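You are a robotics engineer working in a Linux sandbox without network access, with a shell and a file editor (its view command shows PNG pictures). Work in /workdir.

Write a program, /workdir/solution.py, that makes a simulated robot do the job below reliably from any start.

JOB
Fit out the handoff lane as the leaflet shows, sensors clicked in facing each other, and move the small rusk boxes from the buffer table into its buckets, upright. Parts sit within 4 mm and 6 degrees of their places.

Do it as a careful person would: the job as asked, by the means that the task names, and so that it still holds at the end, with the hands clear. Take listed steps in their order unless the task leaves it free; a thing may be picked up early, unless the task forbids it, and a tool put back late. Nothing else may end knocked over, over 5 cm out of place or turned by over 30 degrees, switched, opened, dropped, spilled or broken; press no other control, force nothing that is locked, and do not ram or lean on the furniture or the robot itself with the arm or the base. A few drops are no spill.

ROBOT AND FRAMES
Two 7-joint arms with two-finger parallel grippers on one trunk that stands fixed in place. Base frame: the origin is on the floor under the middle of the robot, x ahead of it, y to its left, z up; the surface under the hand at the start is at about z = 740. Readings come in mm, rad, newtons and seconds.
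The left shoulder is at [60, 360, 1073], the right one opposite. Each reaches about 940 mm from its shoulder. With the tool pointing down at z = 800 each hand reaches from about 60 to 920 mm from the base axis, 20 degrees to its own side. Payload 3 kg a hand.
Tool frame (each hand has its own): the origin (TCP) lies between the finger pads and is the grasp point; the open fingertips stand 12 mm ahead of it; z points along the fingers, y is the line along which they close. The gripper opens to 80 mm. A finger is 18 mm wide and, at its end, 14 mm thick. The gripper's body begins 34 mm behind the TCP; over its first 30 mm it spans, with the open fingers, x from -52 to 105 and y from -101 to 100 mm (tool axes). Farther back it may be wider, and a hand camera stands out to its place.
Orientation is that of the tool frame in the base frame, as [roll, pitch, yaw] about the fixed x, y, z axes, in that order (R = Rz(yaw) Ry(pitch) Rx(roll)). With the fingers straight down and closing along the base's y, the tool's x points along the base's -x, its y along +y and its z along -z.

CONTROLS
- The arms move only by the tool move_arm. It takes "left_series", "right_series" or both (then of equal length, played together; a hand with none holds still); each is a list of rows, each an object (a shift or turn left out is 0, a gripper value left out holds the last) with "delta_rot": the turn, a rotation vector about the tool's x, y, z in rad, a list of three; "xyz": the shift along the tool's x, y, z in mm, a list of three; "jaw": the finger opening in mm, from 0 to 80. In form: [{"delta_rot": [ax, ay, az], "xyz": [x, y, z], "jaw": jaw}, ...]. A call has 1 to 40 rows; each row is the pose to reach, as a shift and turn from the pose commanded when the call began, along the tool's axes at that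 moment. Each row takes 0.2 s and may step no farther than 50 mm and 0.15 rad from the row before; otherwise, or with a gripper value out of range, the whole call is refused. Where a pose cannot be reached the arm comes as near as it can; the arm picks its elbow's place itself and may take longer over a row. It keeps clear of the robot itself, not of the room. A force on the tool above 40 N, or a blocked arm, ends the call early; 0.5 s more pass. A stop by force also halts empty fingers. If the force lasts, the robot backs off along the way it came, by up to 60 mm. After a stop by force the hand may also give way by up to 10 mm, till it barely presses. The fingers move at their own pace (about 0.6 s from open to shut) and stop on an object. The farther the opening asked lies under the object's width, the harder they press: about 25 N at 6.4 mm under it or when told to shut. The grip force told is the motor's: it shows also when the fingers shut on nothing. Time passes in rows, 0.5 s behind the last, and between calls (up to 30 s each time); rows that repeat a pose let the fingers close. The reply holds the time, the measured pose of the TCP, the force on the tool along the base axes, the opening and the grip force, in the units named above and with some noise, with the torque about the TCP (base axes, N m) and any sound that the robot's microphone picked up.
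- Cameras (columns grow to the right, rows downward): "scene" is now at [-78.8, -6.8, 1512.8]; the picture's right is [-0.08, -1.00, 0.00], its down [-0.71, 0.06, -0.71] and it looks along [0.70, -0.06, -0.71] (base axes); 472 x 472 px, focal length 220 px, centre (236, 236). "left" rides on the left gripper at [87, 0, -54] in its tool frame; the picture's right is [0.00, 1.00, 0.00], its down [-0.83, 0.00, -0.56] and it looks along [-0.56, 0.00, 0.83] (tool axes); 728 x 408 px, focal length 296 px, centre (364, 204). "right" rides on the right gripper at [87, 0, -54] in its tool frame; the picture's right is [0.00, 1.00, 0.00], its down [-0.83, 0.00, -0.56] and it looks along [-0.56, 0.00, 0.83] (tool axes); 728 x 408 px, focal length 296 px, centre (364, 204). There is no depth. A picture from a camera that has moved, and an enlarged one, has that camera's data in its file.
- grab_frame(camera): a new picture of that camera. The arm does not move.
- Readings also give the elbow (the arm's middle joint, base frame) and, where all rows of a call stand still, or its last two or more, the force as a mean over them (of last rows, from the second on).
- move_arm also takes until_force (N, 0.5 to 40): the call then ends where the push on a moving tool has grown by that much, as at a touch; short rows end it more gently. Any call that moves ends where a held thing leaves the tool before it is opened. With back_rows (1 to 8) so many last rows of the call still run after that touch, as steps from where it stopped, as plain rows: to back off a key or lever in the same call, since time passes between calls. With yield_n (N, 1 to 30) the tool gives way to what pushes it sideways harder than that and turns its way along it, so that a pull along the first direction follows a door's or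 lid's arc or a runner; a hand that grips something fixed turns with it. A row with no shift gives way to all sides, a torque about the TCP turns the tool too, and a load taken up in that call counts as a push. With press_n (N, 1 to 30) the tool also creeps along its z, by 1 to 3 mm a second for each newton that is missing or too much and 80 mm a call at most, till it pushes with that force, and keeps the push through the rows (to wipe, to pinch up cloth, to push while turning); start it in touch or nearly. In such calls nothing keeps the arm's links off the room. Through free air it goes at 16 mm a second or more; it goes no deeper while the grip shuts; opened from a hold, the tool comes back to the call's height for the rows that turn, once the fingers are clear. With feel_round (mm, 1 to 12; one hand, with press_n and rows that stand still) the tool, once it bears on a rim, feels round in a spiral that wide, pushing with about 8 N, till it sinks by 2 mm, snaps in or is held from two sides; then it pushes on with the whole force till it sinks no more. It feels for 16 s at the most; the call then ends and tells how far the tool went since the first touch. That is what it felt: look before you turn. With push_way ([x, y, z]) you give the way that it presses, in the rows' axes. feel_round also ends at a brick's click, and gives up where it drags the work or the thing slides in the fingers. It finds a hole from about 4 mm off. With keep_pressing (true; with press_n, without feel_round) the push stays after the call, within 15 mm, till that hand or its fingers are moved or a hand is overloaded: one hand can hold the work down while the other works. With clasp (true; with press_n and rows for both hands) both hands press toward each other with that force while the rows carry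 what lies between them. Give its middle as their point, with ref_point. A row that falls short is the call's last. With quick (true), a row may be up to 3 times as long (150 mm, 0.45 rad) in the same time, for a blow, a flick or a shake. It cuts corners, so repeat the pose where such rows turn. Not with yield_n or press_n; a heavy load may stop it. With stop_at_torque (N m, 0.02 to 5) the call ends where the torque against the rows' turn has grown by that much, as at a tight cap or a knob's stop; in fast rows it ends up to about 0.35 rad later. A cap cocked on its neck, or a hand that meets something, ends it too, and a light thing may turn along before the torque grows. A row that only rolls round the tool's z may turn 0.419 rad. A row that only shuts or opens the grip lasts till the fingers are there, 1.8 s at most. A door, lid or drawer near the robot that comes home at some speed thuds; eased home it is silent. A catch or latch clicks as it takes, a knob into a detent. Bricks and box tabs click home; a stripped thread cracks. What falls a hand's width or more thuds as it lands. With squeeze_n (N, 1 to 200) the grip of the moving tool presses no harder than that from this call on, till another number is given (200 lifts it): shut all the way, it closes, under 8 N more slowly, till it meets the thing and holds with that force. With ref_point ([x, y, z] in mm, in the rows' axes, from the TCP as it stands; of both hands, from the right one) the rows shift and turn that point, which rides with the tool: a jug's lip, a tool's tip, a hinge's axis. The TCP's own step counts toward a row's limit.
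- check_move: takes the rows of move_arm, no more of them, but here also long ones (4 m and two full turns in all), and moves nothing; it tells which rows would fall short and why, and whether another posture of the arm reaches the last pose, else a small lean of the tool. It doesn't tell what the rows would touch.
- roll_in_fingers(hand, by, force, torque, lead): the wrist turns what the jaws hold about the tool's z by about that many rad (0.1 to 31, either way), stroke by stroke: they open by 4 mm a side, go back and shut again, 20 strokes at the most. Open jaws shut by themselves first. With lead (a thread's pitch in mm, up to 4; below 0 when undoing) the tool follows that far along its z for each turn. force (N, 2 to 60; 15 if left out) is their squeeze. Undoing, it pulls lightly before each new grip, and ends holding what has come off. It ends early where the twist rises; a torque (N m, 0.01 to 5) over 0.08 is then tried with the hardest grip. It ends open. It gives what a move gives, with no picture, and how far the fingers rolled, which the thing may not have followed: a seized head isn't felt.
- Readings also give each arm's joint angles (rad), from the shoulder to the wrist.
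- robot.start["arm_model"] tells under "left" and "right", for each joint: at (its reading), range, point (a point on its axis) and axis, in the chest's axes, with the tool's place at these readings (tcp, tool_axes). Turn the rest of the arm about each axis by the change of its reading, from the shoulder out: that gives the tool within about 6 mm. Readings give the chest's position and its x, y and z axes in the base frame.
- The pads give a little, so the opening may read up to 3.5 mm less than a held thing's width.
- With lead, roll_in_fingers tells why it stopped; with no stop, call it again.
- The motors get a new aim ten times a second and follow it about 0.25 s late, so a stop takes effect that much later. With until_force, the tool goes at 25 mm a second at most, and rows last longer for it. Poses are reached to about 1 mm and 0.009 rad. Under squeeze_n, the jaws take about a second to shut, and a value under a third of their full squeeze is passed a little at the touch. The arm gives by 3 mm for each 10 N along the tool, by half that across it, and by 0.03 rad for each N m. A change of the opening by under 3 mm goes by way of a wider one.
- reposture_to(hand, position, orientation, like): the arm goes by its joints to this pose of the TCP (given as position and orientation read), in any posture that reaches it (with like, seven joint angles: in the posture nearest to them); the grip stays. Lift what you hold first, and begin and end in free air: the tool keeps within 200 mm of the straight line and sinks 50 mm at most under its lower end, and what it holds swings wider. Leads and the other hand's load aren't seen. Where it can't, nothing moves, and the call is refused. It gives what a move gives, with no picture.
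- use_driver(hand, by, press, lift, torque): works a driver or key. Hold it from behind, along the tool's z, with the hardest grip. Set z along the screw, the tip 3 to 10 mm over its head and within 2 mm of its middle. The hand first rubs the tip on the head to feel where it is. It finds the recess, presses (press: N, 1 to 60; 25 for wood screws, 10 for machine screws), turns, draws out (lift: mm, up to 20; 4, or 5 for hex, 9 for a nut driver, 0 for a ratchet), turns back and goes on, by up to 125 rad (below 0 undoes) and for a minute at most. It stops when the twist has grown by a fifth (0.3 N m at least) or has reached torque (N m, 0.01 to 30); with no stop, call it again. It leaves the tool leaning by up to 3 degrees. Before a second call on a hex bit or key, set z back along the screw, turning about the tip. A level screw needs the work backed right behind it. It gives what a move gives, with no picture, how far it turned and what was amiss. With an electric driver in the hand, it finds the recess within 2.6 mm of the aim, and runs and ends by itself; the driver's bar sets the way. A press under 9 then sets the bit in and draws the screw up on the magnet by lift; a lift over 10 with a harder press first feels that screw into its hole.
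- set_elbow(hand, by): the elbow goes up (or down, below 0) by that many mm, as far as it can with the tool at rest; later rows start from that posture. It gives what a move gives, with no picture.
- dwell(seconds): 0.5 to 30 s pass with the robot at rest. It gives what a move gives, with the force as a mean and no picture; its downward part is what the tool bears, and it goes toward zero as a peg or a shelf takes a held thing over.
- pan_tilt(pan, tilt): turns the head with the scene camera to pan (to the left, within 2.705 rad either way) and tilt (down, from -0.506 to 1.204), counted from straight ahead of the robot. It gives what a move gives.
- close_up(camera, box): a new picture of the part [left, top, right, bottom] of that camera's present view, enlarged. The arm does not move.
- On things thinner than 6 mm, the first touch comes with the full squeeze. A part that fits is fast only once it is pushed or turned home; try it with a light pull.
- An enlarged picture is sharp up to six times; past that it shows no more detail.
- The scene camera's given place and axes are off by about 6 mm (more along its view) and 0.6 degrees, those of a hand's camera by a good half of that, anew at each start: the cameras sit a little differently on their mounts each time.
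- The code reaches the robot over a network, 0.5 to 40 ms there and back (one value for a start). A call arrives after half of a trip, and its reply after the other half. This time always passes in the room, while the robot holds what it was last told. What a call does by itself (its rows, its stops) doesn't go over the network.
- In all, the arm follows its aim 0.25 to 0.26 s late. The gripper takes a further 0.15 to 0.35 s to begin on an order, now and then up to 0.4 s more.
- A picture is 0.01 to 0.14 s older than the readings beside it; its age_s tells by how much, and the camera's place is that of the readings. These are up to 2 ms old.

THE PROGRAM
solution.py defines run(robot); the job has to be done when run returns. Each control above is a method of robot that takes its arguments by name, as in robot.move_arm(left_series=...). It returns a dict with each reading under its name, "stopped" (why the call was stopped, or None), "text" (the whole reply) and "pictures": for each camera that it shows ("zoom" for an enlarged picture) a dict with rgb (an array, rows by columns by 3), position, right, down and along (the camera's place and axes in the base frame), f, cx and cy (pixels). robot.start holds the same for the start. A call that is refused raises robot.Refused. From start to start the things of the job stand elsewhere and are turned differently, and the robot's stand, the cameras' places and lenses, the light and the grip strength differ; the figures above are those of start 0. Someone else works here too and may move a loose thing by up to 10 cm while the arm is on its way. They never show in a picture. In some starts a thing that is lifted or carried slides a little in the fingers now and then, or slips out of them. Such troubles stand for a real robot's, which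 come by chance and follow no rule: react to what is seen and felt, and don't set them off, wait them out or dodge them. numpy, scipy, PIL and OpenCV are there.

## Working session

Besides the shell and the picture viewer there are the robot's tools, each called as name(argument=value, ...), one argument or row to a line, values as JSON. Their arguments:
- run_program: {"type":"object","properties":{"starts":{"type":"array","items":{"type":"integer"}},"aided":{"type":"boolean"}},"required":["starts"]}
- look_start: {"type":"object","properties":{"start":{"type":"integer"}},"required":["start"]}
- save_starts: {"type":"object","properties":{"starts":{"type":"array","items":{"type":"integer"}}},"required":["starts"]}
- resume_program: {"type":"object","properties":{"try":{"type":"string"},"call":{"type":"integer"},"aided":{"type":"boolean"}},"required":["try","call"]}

Start 0 reads:
time: 0.0
left_position: [557.3, 287.9, 1097.4]
left_orientation: [-3.141, 0.0, 3.142]
left_contact_force: [0.7, 0.7, 0.2]
left_moment: [-0.02, 0.0, 0.0]
left_grip_width: 80.0
left_grasp_force: 0.1
left_joint angles: [0.082, -0.154, 0.059, 2.176, 0.01, 1.119, 0.136]
left_elbow: [91.9, 351.1, 1397.6]
right_position: [658.5, -223.2, 1033.6]
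right_orientation: [-3.142, 0.0, -3.141]
right_contact_force: [0.4, 0.1, 0.1]
right_moment: [0.01, 0.02, -0.02]
right_grip_width: 80.2
right_grasp_force: 0.2
right_joint angles: [0.148, 0.23, 0.082, 1.866, -0.021, 1.045, 0.239]
right_elbow: [210.0, -329.3, 1359.7]
chest position: [-0.1, -0.0, 1072.8]
chest axes: [[1.0, 0.0004, 0.0], [-0.0004, 1.0, 0.0], [0.0, 0.0, 1.0]]
head pan, tilt: [-0.08, 0.785]
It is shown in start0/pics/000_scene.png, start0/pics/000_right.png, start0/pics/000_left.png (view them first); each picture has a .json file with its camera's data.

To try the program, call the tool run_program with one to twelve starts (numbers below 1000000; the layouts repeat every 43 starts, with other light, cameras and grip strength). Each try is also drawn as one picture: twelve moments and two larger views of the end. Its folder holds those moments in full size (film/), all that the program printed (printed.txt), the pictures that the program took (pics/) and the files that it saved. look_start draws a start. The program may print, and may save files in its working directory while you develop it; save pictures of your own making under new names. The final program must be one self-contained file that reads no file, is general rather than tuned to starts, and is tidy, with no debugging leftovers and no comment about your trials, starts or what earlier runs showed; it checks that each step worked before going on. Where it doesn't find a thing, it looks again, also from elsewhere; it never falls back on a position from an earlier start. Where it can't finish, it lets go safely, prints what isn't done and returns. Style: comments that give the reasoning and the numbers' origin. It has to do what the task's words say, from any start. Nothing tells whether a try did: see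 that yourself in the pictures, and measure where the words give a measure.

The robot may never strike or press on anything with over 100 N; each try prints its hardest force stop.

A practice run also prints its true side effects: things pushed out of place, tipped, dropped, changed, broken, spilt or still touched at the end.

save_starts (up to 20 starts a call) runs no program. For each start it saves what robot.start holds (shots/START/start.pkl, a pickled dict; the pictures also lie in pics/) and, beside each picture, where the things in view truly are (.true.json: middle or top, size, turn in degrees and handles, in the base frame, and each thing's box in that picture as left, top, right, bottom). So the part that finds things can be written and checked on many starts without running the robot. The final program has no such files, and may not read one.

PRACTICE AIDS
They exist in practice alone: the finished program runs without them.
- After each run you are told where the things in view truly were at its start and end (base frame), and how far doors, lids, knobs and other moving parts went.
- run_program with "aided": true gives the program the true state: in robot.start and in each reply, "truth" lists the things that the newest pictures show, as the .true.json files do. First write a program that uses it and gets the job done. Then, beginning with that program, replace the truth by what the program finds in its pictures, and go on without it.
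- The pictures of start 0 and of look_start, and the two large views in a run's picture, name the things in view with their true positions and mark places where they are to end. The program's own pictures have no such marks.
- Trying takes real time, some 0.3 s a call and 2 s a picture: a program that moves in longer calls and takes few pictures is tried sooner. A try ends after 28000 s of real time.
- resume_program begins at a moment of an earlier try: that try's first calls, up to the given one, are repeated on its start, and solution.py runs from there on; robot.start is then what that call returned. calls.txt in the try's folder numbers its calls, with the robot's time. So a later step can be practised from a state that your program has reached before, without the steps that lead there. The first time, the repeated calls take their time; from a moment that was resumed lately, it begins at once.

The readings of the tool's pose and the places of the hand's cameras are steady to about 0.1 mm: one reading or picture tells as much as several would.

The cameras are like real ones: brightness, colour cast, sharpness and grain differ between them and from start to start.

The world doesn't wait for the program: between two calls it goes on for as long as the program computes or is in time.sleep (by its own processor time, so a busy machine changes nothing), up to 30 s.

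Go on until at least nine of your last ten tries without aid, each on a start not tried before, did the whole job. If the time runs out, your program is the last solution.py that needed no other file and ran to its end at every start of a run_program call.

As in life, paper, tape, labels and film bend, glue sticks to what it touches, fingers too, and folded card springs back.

```bash
cd /workdir; ls -laR . | head -50; cat start0/pics/*.json; nproc; free -g; python3 -c "import cv2, scipy, numpy, sys; print(cv2.__version__, scipy.__version__, numpy.__version__, sys.version)"
```

```text
.:
total 16
drwxr-xr-x  4 agent agent 4096 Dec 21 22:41 .
drwxr-xr-x 22 root  root  4096 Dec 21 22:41 ..
drwxr-xr-x  2 agent agent 4096 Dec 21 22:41 pics
drwxr-xr-x  3 agent agent 4096 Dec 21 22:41 start0

./pics:
total 8
drwxr-xr-x 2 agent agent 4096 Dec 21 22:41 .
drwxr-xr-x 4 agent agent 4096 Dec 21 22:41 ..

./start0:
total 12
drwxr-xr-x 3 agent agent 4096 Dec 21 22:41 .
drwxr-xr-x 4 agent agent 4096 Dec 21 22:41 ..
drwxr-xr-x 2 agent agent 4096 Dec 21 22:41 pics

./start0/pics:
total 1044
drwxr-xr-x 2 agent agent   4096 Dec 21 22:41 .
drwxr-xr-x 3 agent agent   4096 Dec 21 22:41 ..
-rw-r--r-- 1 agent agent    192 Jan  1  1970 000_left.json
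-rw-r--r-- 1 agent agent 375780 Jan  1  1970 000_left.png
-rw-r--r-- 1 agent agent    192 Jan  1  1970 000_right.json
-rw-r--r-- 1 agent agent 360670 Jan  1  1970 000_right.png
-rw-r--r-- 1 agent agent    194 Jan  1  1970 000_scene.json
-rw-r--r-- 1 agent agent 304820 Jan  1  1970 000_scene.png
{"position": [470.8, 287.5, 1152.3], "right": [-0.0017, 1.0, 0.001], "down": [0.8274, 0.0009, 0.5617], "along": [0.5617, 0.0018, -0.8274], "f": 295.6, "cx": 364.0, "cy": 204.0, "age_s": 0.039}{"position": [571.3, -221.9, 1086.6], "right": [-0.0017, 1.0, 0.0007], "down": [0.8273, 0.001, 0.5618], "along": [0.5618, 0.0016, -0.8273], "f": 295.6, "cx": 364.0, "cy": 204.0, "age_s": 0.02}{"position": [-78.8, -6.8, 1512.8], "right": [-0.0792, -0.9969, 0.0], "down": [-0.7051, 0.056, -0.7069], "along": [0.7046, -0.056, -0.7073], "f": 220.3, "cx": 236.0, "cy": 236.0, "age_s": 0.023}2
               total        used        free      shared  buff/cache   available
Mem:               3           0           3           0           0           3
Swap:              0           0           0
4.12.0 1.16.1 2.3.5 3.13.15 (main, Aug  5 2026, 12:25:43) [GCC 15.3.0]
```

View /workdir/start0/pics/000_scene.png

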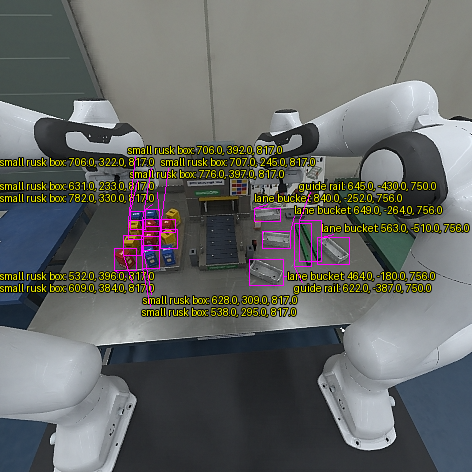

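View /workdir/start0/pics/000_right.png

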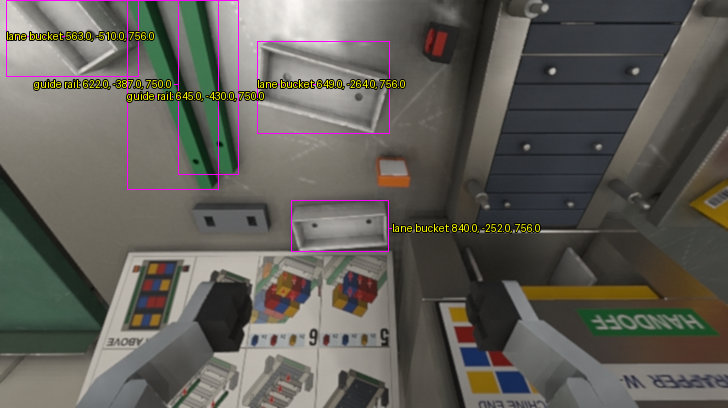

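View /workdir/start0/pics/000_left.png

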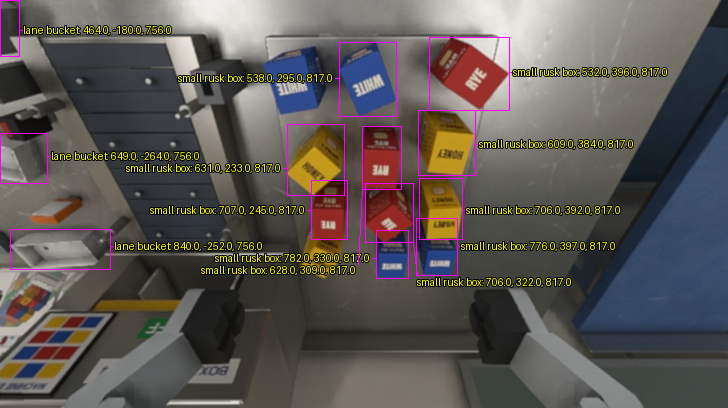

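save_starts(
  starts=[0,1,2,3,4,5,6,7,8,9,10,11],
)

```text
shots/0: start.pkl, pics/000_scene.true.json, pics/000_right.true.json, pics/000_left.true.json
shots/1: start.pkl, pics/000_scene.true.json, pics/000_right.true.json, pics/000_left.true.json
shots/2: start.pkl, pics/000_scene.true.json, pics/000_right.true.json, pics/000_left.true.json
shots/3: start.pkl, pics/000_scene.true.json, pics/000_right.true.json, pics/000_left.true.json
shots/4: start.pkl, pics/000_scene.true.json, pics/000_right.true.json, pics/000_left.true.json
shots/5: start.pkl, pics/000_scene.true.json, pics/000_right.true.json, pics/000_left.true.json
shots/6: start.pkl, pics/000_scene.true.json, pics/000_right.true.json, pics/000_left.true.json
shots/7: start.pkl, pics/000_scene.true.json, pics/000_right.true.json, pics/000_left.true.json
shots/8: start.pkl, pics/000_scene.true.json, pics/000_right.true.json, pics/000_left.true.json
shots/9: start.pkl, pics/000_scene.true.json, pics/000_right.true.json, pics/000_left.true.json
shots/10: start.pkl, pics/000_scene.true.json, pics/000_right.true.json, pics/000_left.true.json
shots/11: start.pkl, pics/000_scene.true.json, pics/000_right.true.json, pics/000_left.true.json
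```

look_start(
  start=1,
)

```text
time: 0.0
left_position: [487.7, 316.6, 1101.6]
left_orientation: [-3.141, 0.0, -3.142]
left_contact_force: [-0.5, 0.0, 0.3]
left_moment: [-0.03, 0.0, 0.0]
left_grip_width: 80.3
left_grasp_force: 0.2
left_joint angles: [0.044, -0.382, 0.052, 2.391, 0.021, 1.133, 0.084]
left_elbow: [20.3, 354.3, 1396.0]
right_position: [408.6, -40.8, 1086.9]
right_orientation: [-3.141, 0.0, 3.142]
right_contact_force: [0.5, -0.1, -1.4]
right_moment: [0.0, 0.01, -0.01]
right_grip_width: 80.1
right_grasp_force: 0.1
right_joint angles: [0.567, -0.239, 0.164, 2.29, 0.044, 1.087, 0.707]
right_elbow: [55.3, -347.0, 1396.6]
chest position: [0.1, -0.1, 1073.0]
chest axes: [[1.0, 0.0, 0.0], [0.0, 1.0, 0.0], [0.0, 0.0, 1.0]]
head pan, tilt: [0.061, 0.833]
pictures: runs/002_start1/pics/000_scene.png, runs/002_start1/pics/000_right.png, runs/002_start1/pics/000_left.png
```

```bash
cd /workdir; cat shots/0/pics/000_scene.true.json; echo; cat shots/0/pics/000_right.true.json; echo; python3 -c "
import pickle
s=pickle.load(open('shots/0/start.pkl','rb'))
for k,v in s.items():
    if k!='pictures': print(k, repr(v))
print({k:list(v) for k,v in s['pictures'].items()})
"
```

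```text
{"time_s": 0.0, "things": [{"name": "lane bucket", "centre": [649.0, -264.0, 756.0], "size": [130.0, 57.0, 33.0], "yaw": 75.0, "tilt": 0, "foot_top_z": [740.0, 773.0], "box": [262, 231, 290, 248]}, {"name": "lane bucket", "centre": [464.0, -180.0, 756.0], "size": [130.0, 57.0, 33.0], "yaw": 56.0, "tilt": 0, "foot_top_z": [740.0, 773.0], "box": [249, 259, 283, 285]}, {"name": "lane bucket", "centre": [563.0, -510.0, 756.0], "size": [130.0, 57.0, 33.0], "yaw": -156.0, "tilt": 0, "foot_top_z": [740.0, 773.0], "box": [317, 237, 349, 264]}, {"name": "lane bucket", "centre": [840.0, -252.0, 756.0], "size": [130.0, 57.0, 33.0], "yaw": 95.0, "tilt": 0, "foot_top_z": [740.0, 773.0], "box": [254, 208, 280, 221]}, {"name": "guide rail", "centre": [622.0, -387.0, 750.0], "size": [16.0, 260.0, 20.0], "yaw": -93.0, "tilt": 0, "foot_top_z": [740.0, 760.0], "box": [294, 223, 311, 266]}, {"name": "guide rail", "centre": [645.0, -430.0, 750.0], "size": [16.0, 260.0, 20.0], "yaw": -89.0, "tilt": 0, "foot_top_z": [740.0, 760.0], "box": [299, 220, 321, 261]}, {"name": "small rusk box", "centre": [782.0, 330.0, 817.0], "size": [40.0, 48.0, 75.0], "yaw": -91.0, "tilt": 0, "foot_top_z": [780.0, 855.0], "box": [145, 209, 159, 226]}, {"name": "small rusk box", "centre": [532.0, 396.0, 817.0], "size": [40.0, 48.0, 75.0], "yaw": 149.0, "tilt": 0, "foot_top_z": [780.0, 855.0], "box": [114, 248, 136, 270]}, {"name": "small rusk box", "centre": [609.0, 384.0, 817.0], "size": [40.0, 48.0, 75.0], "yaw": -96.0, "tilt": 0, "foot_top_z": [780.0, 855.0], "box": [123, 235, 141, 255]}, {"name": "small rusk box", "centre": [631.0, 233.0, 817.0], "size": [40.0, 48.0, 75.0], "yaw": 43.0, "tilt": 0, "foot_top_z": [780.0, 855.0], "box": [160, 229, 177, 248]}, {"name": "small rusk box", "centre": [776.0, 397.0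, 817.0], "size": [40.0, 48.0, 75.0], "yaw": -91.0, "tilt": 0, "foot_top_z": [780.0, 855.0], "box": [130, 211, 145, 229]}, {"name": "small rusk box", "centre": [707.0, 245.0, 817.0], "size": [40.0, 48.0, 75.0], "yaw": -92.0, "tilt": 0, "foot_top_z": [780.0, 855.0], "box": [161, 219, 175, 232]}, {"name": "small rusk box", "centre": [628.0, 309.0, 817.0], "size": [40.0, 48.0, 75.0], "yaw": -93.0, "tilt": 0, "foot_top_z": [780.0, 855.0], "box": [143, 231, 159, 250]}, {"name": "small rusk box", "centre": [706.0, 322.0, 817.0], "size": [40.0, 48.0, 75.0], "yaw": 42.0, "tilt": 0, "foot_top_z": [780.0, 855.0], "box": [142, 219, 160, 236]}, {"name": "small rusk box", "centre": [538.0, 295.0, 817.0], "size": [40.0, 48.0, 75.0], "yaw": -67.0, "tilt": 0, "foot_top_z": [780.0, 855.0], "box": [142, 245, 159, 268]}, {"name": "small rusk box", "centre": [706.0, 392.0, 817.0], "size": [40.0, 48.0, 75.0], "yaw": -87.0, "tilt": 0, "foot_top_z": [780.0, 855.0], "box": [128, 220, 143, 239]}]}
{"time_s": 0.0, "things": [{"name": "lane bucket", "centre": [649.0, -264.0, 756.0], "size": [130.0, 57.0, 33.0], "yaw": 75.0, "tilt": 0, "foot_top_z": [740.0, 773.0], "box": [257, 41, 389, 133]}, {"name": "lane bucket", "centre": [464.0, -180.0, 756.0], "size": [130.0, 57.0, 33.0], "yaw": 56.0, "tilt": 0, "foot_top_z": [740.0, 773.0]}, {"name": "lane bucket", "centre": [563.0, -510.0, 756.0], "size": [130.0, 57.0, 33.0], "yaw": -156.0, "tilt": 0, "foot_top_z": [740.0, 773.0], "box": [6, 0, 138, 76]}, {"name": "lane bucket", "centre": [840.0, -252.0, 756.0], "size": [130.0, 57.0, 33.0], "yaw": 95.0, "tilt": 0, "foot_top_z": [740.0, 773.0], "box": [291, 200, 388, 251]}, {"name": "guide rail", "centre": [622.0, -387.0, 750.0], "size": [16.0, 260.0, 20.0], "yaw": -93.0, "tilt": 0, "foot_top_z": [740.0, 760.0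], "box": [178, 0, 238, 174]}, {"name": "guide rail", "centre": [645.0, -430.0, 750.0], "size": [16.0, 260.0, 20.0], "yaw": -89.0, "tilt": 0, "foot_top_z": [740.0, 760.0], "box": [127, 0, 218, 189]}, {"name": "small rusk box", "centre": [782.0, 330.0, 817.0], "size": [40.0, 48.0, 75.0], "yaw": -91.0, "tilt": 0, "foot_top_z": [780.0, 855.0]}, {"name": "small rusk box", "centre": [532.0, 396.0, 817.0], "size": [40.0, 48.0, 75.0], "yaw": 149.0, "tilt": 0, "foot_top_z": [780.0, 855.0]}, {"name": "small rusk box", "centre": [609.0, 384.0, 817.0], "size": [40.0, 48.0, 75.0], "yaw": -96.0, "tilt": 0, "foot_top_z": [780.0, 855.0]}, {"name": "small rusk box", "centre": [631.0, 233.0, 817.0], "size": [40.0, 48.0, 75.0], "yaw": 43.0, "tilt": 0, "foot_top_z": [780.0, 855.0]}, {"name": "small rusk box", "centre": [776.0, 397.0, 817.0], "size": [40.0, 48.0, 75.0], "yaw": -91.0, "tilt": 0, "foot_top_z": [780.0, 855.0]}, {"name": "small rusk box", "centre": [707.0, 245.0, 817.0], "size": [40.0, 48.0, 75.0], "yaw": -92.0, "tilt": 0, "foot_top_z": [780.0, 855.0]}, {"name": "small rusk box", "centre": [628.0, 309.0, 817.0], "size": [40.0, 48.0, 75.0], "yaw": -93.0, "tilt": 0, "foot_top_z": [780.0, 855.0]}, {"name": "small rusk box", "centre": [706.0, 322.0, 817.0], "size": [40.0, 48.0, 75.0], "yaw": 42.0, "tilt": 0, "foot_top_z": [780.0, 855.0]}, {"name": "small rusk box", "centre": [538.0, 295.0, 817.0], "size": [40.0, 48.0, 75.0], "yaw": -67.0, "tilt": 0, "foot_top_z": [780.0, 855.0]}, {"name": "small rusk box", "centre": [706.0, 392.0, 817.0], "size": [40.0, 48.0, 75.0], "yaw": -87.0, "tilt": 0, "foot_top_z": [780.0, 855.0]}]}
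stopped None
text 'time: 0.0\nleft_position: [557.3, 287.9, 1097.4]\nleft_orientation: [-3.141, 0.0, 3.142]\nleft_contact_force: [0.7, 0.7, 0.2]\nleft_moment: [-0.02, 0.0, 0.0]\nleft_grip_width: 80.0\nleft_grasp_force: 0.1\nleft_joint angles: [0.082, -0.154, 0.059, 2.176, 0.01, 1.119, 0.136]\nleft_elbow: [91.9, 351.1, 1397.6]\nright_position: [658.5, -223.2, 1033.6]\nright_orientation: [-3.142, 0.0, -3.141]\nright_contact_force: [0.4, 0.1, 0.1]\nright_moment: [0.01, 0.02, -0.02]\nright_grip_width: 80.2\nright_grasp_force: 0.2\nright_joint angles: [0.148, 0.23, 0.082, 1.866, -0.021, 1.045, 0.239]\nright_elbow: [210.0, -329.3, 1359.7]\nchest position: [-0.1, -0.0, 1072.8]\nchest axes: [[1.0, 0.0004, 0.0], [-0.0004, 1.0, 0.0], [0.0, 0.0, 1.0]]\nhead pan, tilt: [-0.08, 0.785]'
time 0.0
left_position [557.3, 287.9, 1097.4]
left_orientation [-3.141, 0.0, 3.142]
left_contact_force [0.7, 0.7, 0.2]
left_moment [-0.02, 0.0, 0.0]
left_grip_width 80.0
left_grasp_force 0.1
left_joint angles [0.082, -0.154, 0.059, 2.176, 0.01, 1.119, 0.136]
left_elbow [91.9, 351.1, 1397.6]
right_position [658.5, -223.2, 1033.6]
right_orientation [-3.142, 0.0, -3.141]
right_contact_force [0.4, 0.1, 0.1]
right_moment [0.01, 0.02, -0.02]
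right_grip_width 80.2
right_grasp_force 0.2
right_joint angles [0.148, 0.23, 0.082, 1.866, -0.021, 1.045, 0.239]
right_elbow [210.0, -329.3, 1359.7]
chest position [-0.1, -0.0, 1072.8]
chest axes [[1.0, 0.0004, 0.0], [-0.0004, 1.0, 0.0], [0.0, 0.0, 1.0]]
head pan, tilt [-0.08, 0.785]
arm_model {'left': {'at': [0.08221, -0.15376, 0.05899, 2.17608, 0.01012, 1.11911, 0.13648], 'range': [[-2.86234, 2.86234], [-1.72788, 1.72788], [-2.86234, 2.86234], [0.10472, 3.03687], [-2.86234, 2.86234], [-0.57596, 3.12414], [-3.64774, 2.07694]], 'point': [[60.0, 360.0, 0.0], [60.0, 360.0, 0.0], [11.7, 364.0, 312.3], [92.5, 352.4, 324.9], [470.3, 299.9, 231.5], [470.3, 299.9, 231.5], [557.5, 287.9, 124.5]], 'axis': [[0.0, 0.0, -1.0], [0.0821, 0.9966, 0.0], [0.1527, -0.0126, -0.9882], [0.14, 0.9901, 0.009], [-0.8914, 0.1221, 0.4365], [0.1357, 0.9908, 0.0], [0.0001, 0.0, 1.0]], 'slides': [False, False, False, False, False, False, False], 'tcp': [557.5, 287.9, 24.5], 'tool_axes': [[-1.0, -0.0005, 0.0001], [-0.0005, 1.0, 0.0], [-0.0001, 0.0, -1.0]]}, 'right': {'at': [0.14818, 0.23056, 0.08221, 1.86628, -0.02164, 1.04545, 0.23859], 'range': [[-2.86234, 2.86234], [-1.72788, 1.72788], [-2.86234, 2.86234], [0.10472, 3.03687], [-2.86234, 2.86234], [-0.57596, 3.12414], [-3.64774, 2.07694]], 'point': [[60.0, -360.0, 0.0], [60.0, -360.0, 0.0], [131.4, -349.3, 307.6], [209.6, -330.8, 288.8], [573.0, -244.1, 167.6], [573.0, -244.1, 167.6], [658.5, -223.3, 60.6]], 'axis': [[0.0, 0.0, 1.0], [-0.1476, 0.9891, 0.0], [0.2261, 0.0337, 0.9735], [-0.2261, 0.9739, 0.0188], [0.8406, 0.2048, -0.5015], [-0.2367, 0.9716, 0.0], [0.0, 0.0, -1.0]], 'slides': [False, False, False, False, False, False, False], 'tcp': [658.5, -223.3, -39.4], 'tool_axes': [[-1.0, -0.0004, 0.0], [-0.0004, 1.0, 0.0], [0.0, 0.0, -1.0]]}}
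{'scene': ['position', 'right', 'down', 'along', 'f', 'cx', 'cy', 'age_s', 'rgb'], 'right': ['position', 'right', 'down', 'along', 'f', 'cx', 'cy', 'age_s', 'rgb'], 'left': ['position', 'right', 'down', 'along', 'f', 'cx', 'cy', 'age_s', 'rgb']}
```

View /workdir/runs/002_start1/pics/000_scene.png

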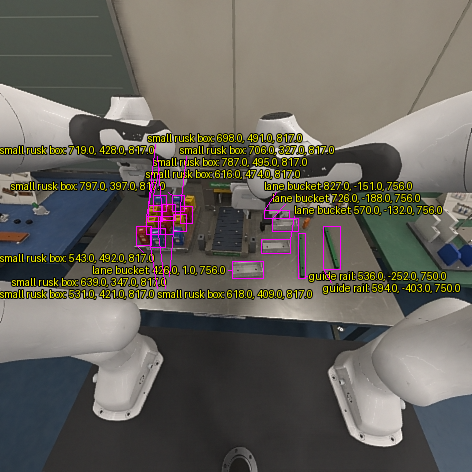

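View /workdir/runs/002_start1/pics/000_right.png

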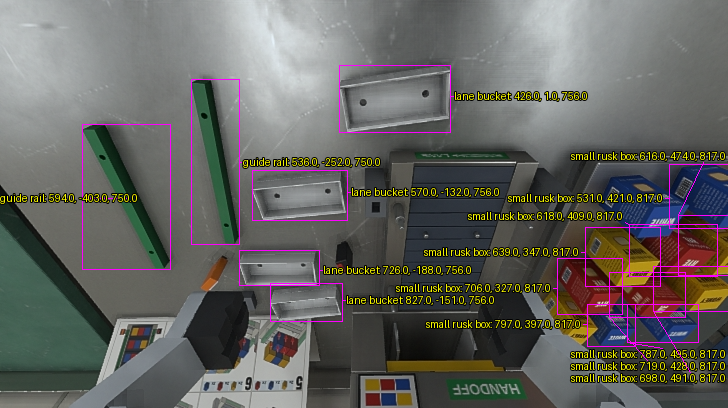

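```bash
mkdir -p /workdir/dev; cd /workdir; cat > dev/base.py <<'EOF'
import numpy as np, cv2, pickle
from scipy.spatial.transform import Rotation as Rot
def Rz(a): return Rot.from_euler('z',a).as_matrix()
def Ry(a): return Rot.from_euler('y',a).as_matrix()
DOWN=np.diag([-1.,1,-1])
def down(yaw=0,pitch=0): return Rz(yaw)@DOWN@Ry(pitch)
class Bot:
    def __init__(s,robot):
        s.r=robot; s.last=robot.start; s.cmd={}; s.n=0
        for h in('left','right'): s.sync(h)
    def pose(s,h):
        return np.array(s.last[h+'_position'],float),Rot.from_euler('xyz',s.last[h+'_orientation']).as_matrix()
    def sync(s,h): s.cmd[h]=s.pose(h)
    def go(s,h,p,R=None,jaw=None,step=45,hold=0,**kw):
        p0,R0=s.cmd[h]
        if R is None:R=R0
        p=np.array(p,float)
        d=R0.T@(p-p0); rv=Rot.from_matrix(R0.T@R).as_rotvec()
        n=int(max(1,np.ceil(np.linalg.norm(d)/step),np.ceil(np.linalg.norm(rv)/0.14)))
        rows=[dict(xyz=list(d*(i+1)/n),delta_rot=list(rv*(i+1)/n)) for i in range(n)]
        rows+=[dict(rows[-1]) for _ in range(hold)]
        if jaw is not None: rows[0]['jaw']=jaw
        s.last=s.r.move_arm(**{h+'_series':rows},**kw)
        s.cmd[h]=(p,R)
        if s.last['stopped']: print('stopped',s.last['stopped']); s.sync(h)
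        e=np.linalg.norm(s.pose(h)[0]-p)
        if e>3: print('short',e,s.last['text'])
        return s.last
    def cam(s,h,pos,yaw=0,pitch=0.5934):
        R=down(yaw,pitch); return s.go(h,np.array(pos)-R@np.array([87,0,-54.]),R)
    def snap(s,c,name,box=None):
        o=s.r.grab_frame(camera=c) if box is None else s.r.close_up(camera=c,box=box)
        p=o['pictures'][c if box is None else 'zoom']
        pickle.dump(p,open(name+'.pkl','wb')); cv2.imwrite(name+'.png',p['rgb'][...,::-1]); return p
EOF
cat dev/base.py > solution.py; cat >> solution.py <<'EOF'
def run(robot):
    b=Bot(robot)
    print(b.last.get('truth'))
    o=b.go('right',[800,-300,1080],down())
    print(o['text'], o.keys(), o['pictures'].keys())
    b.snap('right','a0')
    b.cam('right',[850,-330,1100],0,0.1)
    b.snap('right','a1')
    b.snap('right','a1z',[182,0,546,204])
    b.cam('right',[640,-300,1200],0)
    b.snap('right','a2')
    b.cam('right',[640,-0,1100],0)
    b.snap('right','a3')
    b.snap('right','a3z',[182,102,546,306])
    b.cam('right',[640,-0,1000],0,0)
    b.snap('right','a4')
    b.cam('right',[640,-350,1200],0)
    b.cam('left',[660,320,1150],0)
    b.snap('left','a5')
    b.snap('scene','a6',[180,140,330,290])
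    b.snap('scene','a7',[225,170,255,200])
EOF
```

```text
(no output)
```

run_program(
  starts=[0],
  aided=true,
)

```text
start 0: the program ran to its end; ended at 16 s after 17 calls; force stops 0; side effects: none; picture: runs/003_start0/film.png
truly, at the start (base frame, mm): lane bucket middle [649.0, -264.0, 756.0], turned 75.0 degrees; lane bucket middle [464.0, -180.0, 756.0], turned 56.0 degrees; lane bucket middle [563.0, -510.0, 756.0], turned -156.0 degrees; lane bucket middle [840.0, -252.0, 756.0], turned 95.0 degrees; guide rail middle [622.0, -387.0, 750.0], turned -93.0 degrees; guide rail middle [645.0, -430.0, 750.0], turned -89.0 degrees; small rusk box middle [782.0, 330.0, 817.0], turned -91.0 degrees; small rusk box middle [532.0, 396.0, 817.0], turned 149.0 degrees; small rusk box middle [609.0, 384.0, 817.0], turned -96.0 degrees; small rusk box middle [631.0, 233.0, 817.0], turned 43.0 degrees; small rusk box middle [776.0, 397.0, 817.0], turned -91.0 degrees; small rusk box middle [707.0, 245.0, 817.0], turned -92.0 degrees; small rusk box middle [628.0, 309.0, 817.0], turned -93.0 degrees; small rusk box middle [706.0, 322.0, 817.0], turned 42.0 degrees; small rusk box middle [538.0, 295.0, 817.0], turned -67.0 degrees; small rusk box middle [706.0, 392.0, 817.0], turned -87.0 degrees
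truly, at the end (base frame, mm): lane bucket middle [649.0, -264.0, 756.0], turned 75.0 degrees; lane bucket middle [464.0, -180.0, 756.0], turned 56.0 degrees; lane bucket middle [563.0, -510.0, 756.0], turned -156.0 degrees; lane bucket middle [840.0, -252.0, 756.0], turned 95.0 degrees; guide rail middle [622.0, -387.0, 750.0], turned -93.0 degrees; guide rail middle [645.0, -430.0, 750.0], turned -89.0 degrees; small rusk box middle [782.0, 330.0, 817.0], turned -91.0 degrees; small rusk box middle [532.0, 396.0, 817.0], turned 149.0 degrees; small rusk box middle [609.0, 384.0, 817.0], turned -96.0 degrees; small rusk box middle [631.0, 233.0, 817.0], turned 43.0 degrees; small rusk box middle [776.0, 397.0, 817.0], turned -91.0 degrees; small rusk box middle [707.0, 245.0, 817.0], turned -92.0 degrees; small rusk box middle [628.0, 309.0, 817.0], turned -93.0 degrees; small rusk box middle [706.0, 322.0, 817.0], turned 42.0 degrees; small rusk box middle [538.0, 295.0, 817.0], turned -67.0 degrees; small rusk box middle [706.0, 392.0, 817.0], turned -87.0 degrees
 time: 8.9
left_position: [557.4, 288.0, 1097.3]
left_orientation: [-3.141, 0.0, 3.142]
left_contact_force: [-0.5, -0.2, -0.2]
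left_moment: [-0.03, -0.01, 0.0]
left_grip_width: 80.0
left_grasp_force: 0.1
left_joint angles: [0.082, -0.154, 0.059, 2.176, 0.01, 1.119, 0.136]
left_elbow: [91.9, 351.1, 1397.6]
right_position: [584.6, 21.0, 1017.9]
right_orientation: [-3.14, -0.519, 3.138]
right_contact_force: [-0.4, -0.1, 0.2]
right_moment: [-0.03, -0.03, -0.02]
right_grip_width: 80.2
right_grasp_force: 0.0
right_joint angles: [0.401, 0.689, 0.213, 1.187, 0.15, 1.712, 0.588]
right_elbow: [293.5, -238.8, 1261.7]
right joints allow a turn about the tool's z of: [1.571, -4.538]
chest position: [-0.1, -0.0, 1072.8]
chest axes: [[1.0, 0.0, 0.0], [0.0, 1.0, 0.0], [0.0, 0.0, 1.0]]
head pan, tilt: [-0.08, 0.785]
short 96.59156277853667 time: 11.4
left_position: [557.3, 288.0, 1097.4]
left_orientation: [-3.141, 0.0, 3.142]
left_contact_force: [0.0, -0.6, -0.6]
left_moment: [-0.04, 0.03, -0.01]
left_grip_width: 80.0
left_grasp_force: 0.1
left_joint angles: [0.082, -0.154, 0.059, 2.176, 0.01, 1.119, 0.136]
left_elbow: [91.9, 351.1, 1397.6]
right_position: [634.2, 22.0, 961.3]
right_orientation: [-3.14, 0.077, 3.14]
right_contact_force: [0.3, 1.0, -0.5]
right_moment: [0.01, 0.0, -0.02]
right_grip_width: 80.2
right_grasp_force: 0.1
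right_joint angles: [0.501, 0.508, 0.112, 1.662, -0.124, 0.916, 0.672]
right_elbow: [252.8, -245.4, 1308.7]
right joints allow a turn about the tool's z of: [1.571, -4.712]
chest position: [-0.1, -0.0, 1072.8]
chest axes: [[1.0, 0.0, 0.0], [0.0, 1.0, 0.0], [0.0, 0.0, 1.0]]
head pan, tilt: [-0.08, 0.785]
short 107.39002668663493 time: 13.8
left_position: [557.1, 287.8, 1097.5]
left_orientation: [-3.141, 0.0, 3.142]
left_contact_force: [0.0, -0.6, 0.4]
left_moment: [0.03, -0.02, -0.01]
left_grip_width: 80.0
left_grasp_force: 0.1
left_joint angles: [0.082, -0.155, 0.059, 2.176, 0.01, 1.119, 0.138]
left_elbow: [91.9, 351.1, 1397.6]
right_position: [577.5, -328.8, 1119.9]
right_orientation: [-3.142, -0.516, -3.14]
right_contact_force: [-0.6, -0.4, -0.3]
right_moment: [-0.03, -0.05, 0.0]
right_grip_width: 80.2
right_grasp_force: 0.1
right_joint angles: [0.075, 0.229, -0.028, 1.602, 0.028, 1.827, 0.044]
right_elbow: [213.4, -350.8, 1361.0]
right joints allow a turn about the tool's z of: [2.094, -3.665]
chest position: [-0.2, 0.2, 1072.8]
chest axes: [[1.0, -0.0001, 0.0001], [0.0001, 1.0, -0.0002], [-0.0001, 0.0002, 1.0]]
head pan, tilt: [-0.08, 0.785]
```

```bash
cd /workdir/runs/003_start0; ls -R . | head -60; head -c 7000 printed.txt; cat calls.txt
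```

```text
.:
a0.pkl
a0.png
a1.pkl
a1.png
a1z.pkl
a1z.png
a2.pkl
a2.png
a3.pkl
a3.png
a3z.pkl
a3z.png
a4.pkl
a4.png
a5.pkl
a5.png
a6.pkl
a6.png
a7.pkl
a7.png
calls.txt
film
film.png
pics
printed.txt
solution.py

./film:
00_0s.png
01_0s.png
02_6s.png
03_6s.png
04_6s.png
05_6s.png
06_11s.png
07_11s.png
08_11s.png
09_11s.png
10_16s.png
11_16s.png

./pics:
000_left.json
000_left.png
000_right.json
000_right.png
000_scene.json
000_scene.png
002_right.json
002_right.png
004_right.json
004_right.png
005_zoom.json
005_zoom.png
008_right.json
008_right.png
010_right.json
010_right.png
011_zoom.json
[{'name': 'lane bucket', 'centre': [649.0, -264.0, 756.0], 'size': [130.0, 57.0, 33.0], 'yaw': 75.0, 'tilt': 0, 'foot_top_z': [740.0, 773.0]}, {'name': 'lane bucket', 'centre': [464.0, -180.0, 756.0], 'size': [130.0, 57.0, 33.0], 'yaw': 56.0, 'tilt': 0, 'foot_top_z': [740.0, 773.0]}, {'name': 'lane bucket', 'centre': [563.0, -510.0, 756.0], 'size': [130.0, 57.0, 33.0], 'yaw': -156.0, 'tilt': 0, 'foot_top_z': [740.0, 773.0]}, {'name': 'lane bucket', 'centre': [840.0, -252.0, 756.0], 'size': [130.0, 57.0, 33.0], 'yaw': 95.0, 'tilt': 0, 'foot_top_z': [740.0, 773.0]}, {'name': 'guide rail', 'centre': [622.0, -387.0, 750.0], 'size': [16.0, 260.0, 20.0], 'yaw': -93.0, 'tilt': 0, 'foot_top_z': [740.0, 760.0]}, {'name': 'guide rail', 'centre': [645.0, -430.0, 750.0], 'size': [16.0, 260.0, 20.0], 'yaw': -89.0, 'tilt': 0, 'foot_top_z': [740.0, 760.0]}, {'name': 'small rusk box', 'centre': [782.0, 330.0, 817.0], 'size': [40.0, 48.0, 75.0], 'yaw': -91.0, 'tilt': 0, 'foot_top_z': [780.0, 855.0]}, {'name': 'small rusk box', 'centre': [532.0, 396.0, 817.0], 'size': [40.0, 48.0, 75.0], 'yaw': 149.0, 'tilt': 0, 'foot_top_z': [780.0, 855.0]}, {'name': 'small rusk box', 'centre': [609.0, 384.0, 817.0],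 'size': [40.0, 48.0, 75.0], 'yaw': -96.0, 'tilt': 0, 'foot_top_z': [780.0, 855.0]}, {'name': 'small rusk box', 'centre': [631.0, 233.0, 817.0], 'size': [40.0, 48.0, 75.0], 'yaw': 43.0, 'tilt': 0, 'foot_top_z': [780.0, 855.0]}, {'name': 'small rusk box', 'centre': [776.0, 397.0, 817.0], 'size': [40.0, 48.0, 75.0], 'yaw': -91.0, 'tilt': 0, 'foot_top_z': [780.0, 855.0]}, {'name': 'small rusk box', 'centre': [707.0, 245.0, 817.0], 'size': [40.0, 48.0, 75.0], 'yaw': -92.0, 'tilt': 0, 'foot_top_z': [780.0, 855.0]}, {'name': 'small rusk box', 'centre': [628.0, 309.0, 817.0], 'size': [40.0, 48.0, 75.0], 'yaw': -93.0, 'tilt': 0, 'foot_top_z': [780.0, 855.0]}, {'name': 'small rusk box', 'centre': [706.0, 322.0, 817.0], 'size': [40.0, 48.0, 75.0], 'yaw': 42.0, 'tilt': 0, 'foot_top_z': [780.0, 855.0]}, {'name': 'small rusk box', 'centre': [538.0, 295.0, 817.0], 'size': [40.0, 48.0, 75.0], 'yaw': -67.0, 'tilt': 0, 'foot_top_z': [780.0, 855.0]}, {'name': 'small rusk box', 'centre': [706.0, 392.0, 817.0], 'size': [40.0, 48.0, 75.0], 'yaw': -87.0, 'tilt': 0, 'foot_top_z': [780.0, 855.0]}]
time: 1.4
left_position: [557.0, 288.0, 1097.6]
left_orientation: [-3.141, 0.002, 3.142]
left_contact_force: [0.3, 0.2, 0.5]
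left_moment: [0.02, -0.02, 0.02]
left_grip_width: 80.0
left_grasp_force: 0.1
left_joint angles: [0.082, -0.155, 0.059, 2.176, 0.009, 1.119, 0.136]
left_elbow: [91.9, 351.1, 1397.6]
right_position: [800.2, -300.2, 1080.4]
right_orientation: [3.14, 0.0, -3.14]
right_contact_force: [-0.2, 0.1, 0.3]
right_moment: [-0.05, -0.02, -0.06]
right_grip_width: 80.2
right_grasp_force: 0.1
right_joint angles: [0.059, 0.679, 0.033, 1.051, -0.019, 1.412, 0.087]
right_elbow: [320.1, -343.4, 1270.3]
right joints allow a turn about the tool's z of: [2.094, -3.84]
chest position: [-0.4, 0.1, 1072.8]
chest axes: [[1.0, 0.0, 0.0003], [0.0, 1.0, -0.0001], [-0.0003, 0.0001, 1.0]]
head pan, tilt: [-0.08, 0.785] dict_keys(['stopped', 'text', 'time', 'left_position', 'left_orientation', 'left_contact_force', 'left_moment', 'left_grip_width', 'left_grasp_force', 'left_joint angles', 'left_elbow', 'right_position', 'right_orientation', 'right_contact_force', 'right_moment', 'right_grip_width', 'right_grasp_force', 'right_joint angles', 'right_elbow', "right joints allow a turn about the tool's z of", 'chest position', 'chest axes', 'head pan, tilt', 'truth', 'pictures']) dict_keys([])
short 107.53288907908856 time: 2.8
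left_position: [557.5, 288.0, 1097.4]
left_orientation: [-3.141, 0.0, -3.14]
left_contact_force: [0.4, 0.6, -0.4]
left_moment: [0.01, 0.01, -0.01]
left_grip_width: 80.0
left_grasp_force: 0.1
left_joint angles: [0.082, -0.154, 0.059, 2.176, 0.01, 1.119, 0.136]
left_elbow: [91.9, 351.1, 1397.6]
right_position: [830.7, -307.5, 1068.6]
right_orientation: [3.138, -0.024, -3.14]
right_contact_force: [0.9, -0.6, -1.6]
right_moment: [0.01, 0.01, 0.03]
right_grip_width: 80.2
right_grasp_force: 0.1
right_joint angles: [0.063, 1.052, 0.014, 0.421, -0.007, 1.693, 0.068]
right_elbow: [375.5, -339.5, 1158.0]
right hand out of reach, approached as far as the arm can: row 2 (row 2: the arm is stretched; short by 37.0 mm and 0.017 rad)
right joints allow a turn about the tool's z of: [2.094, -3.665]
chest position: [0.1, -0.1, 1072.8]
chest axes: [[1.0, 0.0, -0.0002], [0.0, 1.0, 0.0001], [0.0002, -0.0001, 1.0]]
head pan, tilt: [-0.08, 0.785]
short 107.02570271337785 time: 6.0
left_position: [557.2, 287.9, 1097.4]
left_orientation: [-3.141, 0.0, -3.14]
left_contact_force: [-0.1, 0.1, -1.0]
left_moment: [0.01, 0.01, -0.02]
left_grip_width: 80.0
left_grasp_force: 0.0
left_joint angles: [0.082, -0.154, 0.059, 2.176, 0.01, 1.119, 0.136]
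left_elbow: [91.9, 351.1, 1397.6]
right_position: [578.1, -276.5, 1117.6]
right_orientation: [-3.14, -0.519, 3.138]
right_contact_force: [-0.5, -0.6, -0.7]
right_moment: [-0.03, 0.0, -0.04]
right_grip_width: 80.2
right_grasp_force: 0.2
right_joint angles: [0.082, 0.248, 0.056, 1.581, 0.058, 1.826, 0.143]
right_elbow: [216.4, -341.5, 1357.3]
right joints allow a turn about the tool's z of: [1.92, -3.84]
chest position: [-0.2, -0.0, 1072.8]
chest axes: [[1.0, 0.0, 0.0001], [0.0, 1.0, 0.0], [-0.0001, 0.0, 1.0]]
head pan, tilt: [-0.08, 0.785]
short 100.21176998825665 time: 8.9
left_position: [557.4, 288.0, 1097.3]
left_orientation: [-3.141, 0.0, 3.142]
left_contact_force: [-0.5, -0.2, -0.2]
left_moment: [-0.03, -0.01, 0.0]
left_grip_width: 80.0
left_grasp_force: 0.1
left_joint angles: [0.082, -0.154, 0.059, 2.176, 0.01, 1.119, 0.136]
left_elbow: [91.9, 351.1, 1397.6]
right_position: [584.6, 21.0, 1017.9]
right_orientation: [-3.14, -0.519, 3.138]
right_contact_force: [-0.4, -0.1, 0.2]
right_moment: [-0.03, -0.03, -0.02]
right_grip_width: 80.2
right_grasp_force: 0.0
right_joint angles: [0.401, 0.689, 0.213, 1.187, 0.15, 1.712, 0.588]
right_elbow: [293.5, -238.8, 1261.7]
right joints allow a turn about the tool's z of: [1.571, -4.538]
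chest position: [-0.1, -0.0, 1072.8]
chest axes: [[1.0, 0.0, 0.0], [0.0, 1.0, 0.0], [0.0, 0.0, 1.0]]
head pan, tilt: [-0.08, 0.785]
short 96.59156277853667 time: 11.4
left_position: [557.3, 288.0, 1097.4]
left_orientation: [-3.141, 0.0, 3.142]
left_contact_force: [0.0, -0.6, -0.6]
left_moment: [-0.04, 0.03, -0.01]
left_grip_width: 80.0
left_grasp_force: 0.1
left_joint angles: [0.082, -0.154, 0.059, 2.176, 0.01, 1.119, 0.136]
left_elbow: [91.9, 351.1, 1397.6]
right_position: [634.2, 22.0, 961.3]
right_orientation: [-3.14, 0.077, 3.14]
right_contact_force: [0.3, 1.0, -0.5]
right_moment: [0.01, 0.0, -0.02]
right_grip_width: 80.2
right_grasp_force: 0.1
right_joint angles: [0.501, 0.508, 0.112, 1.662, -0.124, 0.916, 0.672]
right_elbow: [252.8, -245.4, 1308.7]
right joints allow a turn about the tool's z of: [1.571, -4.712]
chest position: [-0.1, -0.0, 1072.8]
chest axes: [[1.0, 0.01 1.4 s move_arm
2 1.4 s grab_frame
3 2.8 s move_arm
4 2.9 s grab_frame
5 2.9 s close_up
6 6.0 s move_arm
7 6.0 s grab_frame
8 8.9 s move_arm
9 9.0 s grab_frame
10 9.0 s close_up
11 11.4 s move_arm
12 11.4 s grab_frame
13 13.8 s move_arm
14 15.6 s move_arm
15 15.6 s grab_frame
16 15.7 s close_up
17 15.8 s close_up
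```

View /workdir/runs/003_start0/film.png

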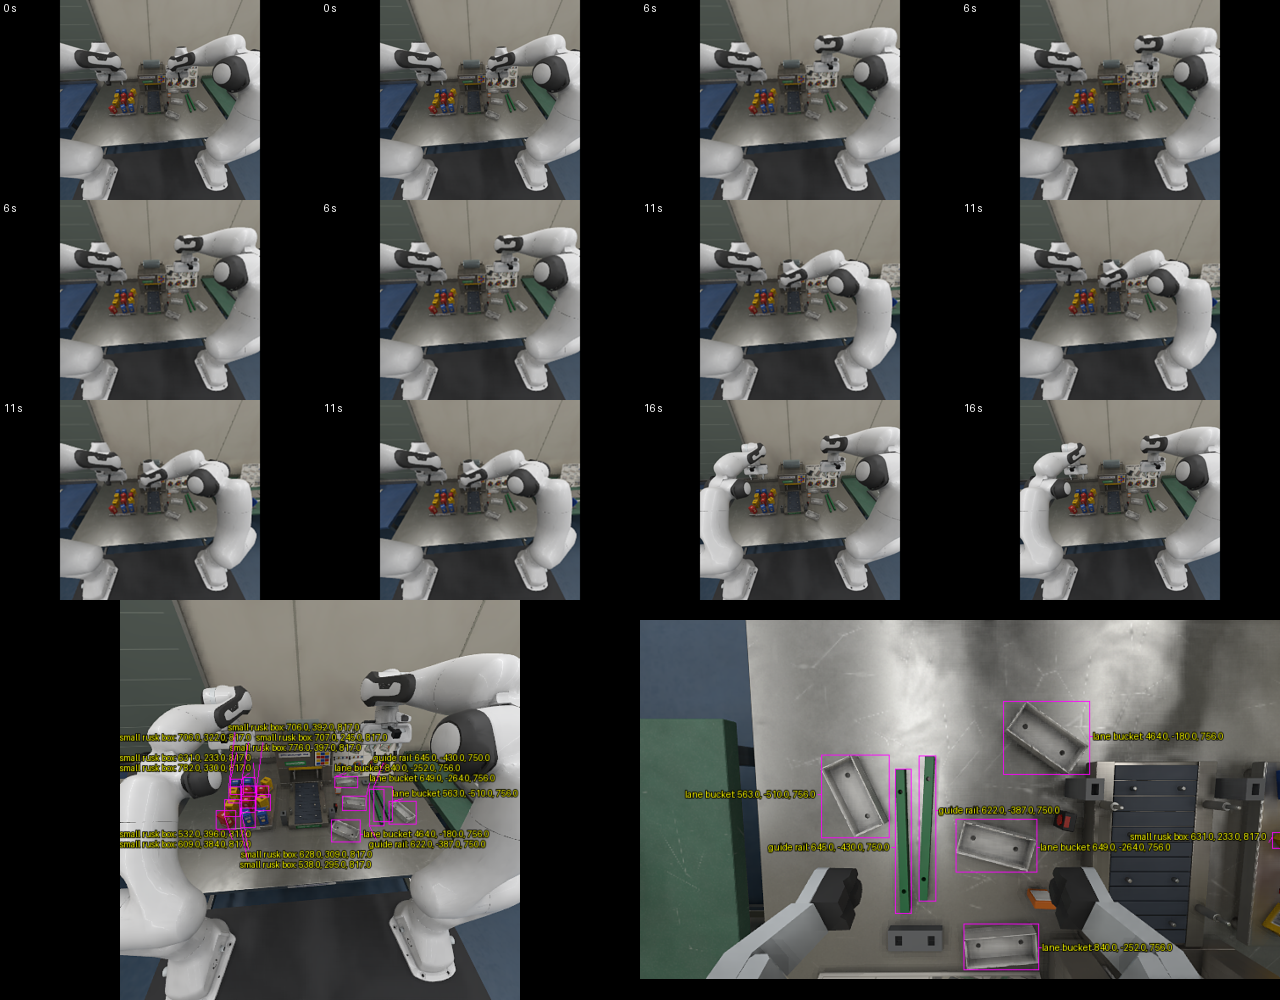

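```bash
cd /workdir/runs/003_start0; python3 -c "
import cv2,numpy as np
for n in 'a0 a1 a1z a2 a3 a3z a4 a5 a6 a7'.split():
    im=cv2.imread(n+'.png'); print(n,im.shape)
    if n[1] in '012345': cv2.imwrite(n+'_r.png',cv2.resize(im[::-1,::-1],None,fx=2,fy=2,interpolation=cv2.INTER_CUBIC))
"
```

```text
a0 (408, 728, 3)
a1 (408, 728, 3)
a1z (408, 728, 3)
a2 (408, 728, 3)
a3 (408, 728, 3)
a3z (408, 728, 3)
a4 (408, 728, 3)
a5 (408, 728, 3)
a6 (472, 472, 3)
a7 (472, 472, 3)
```

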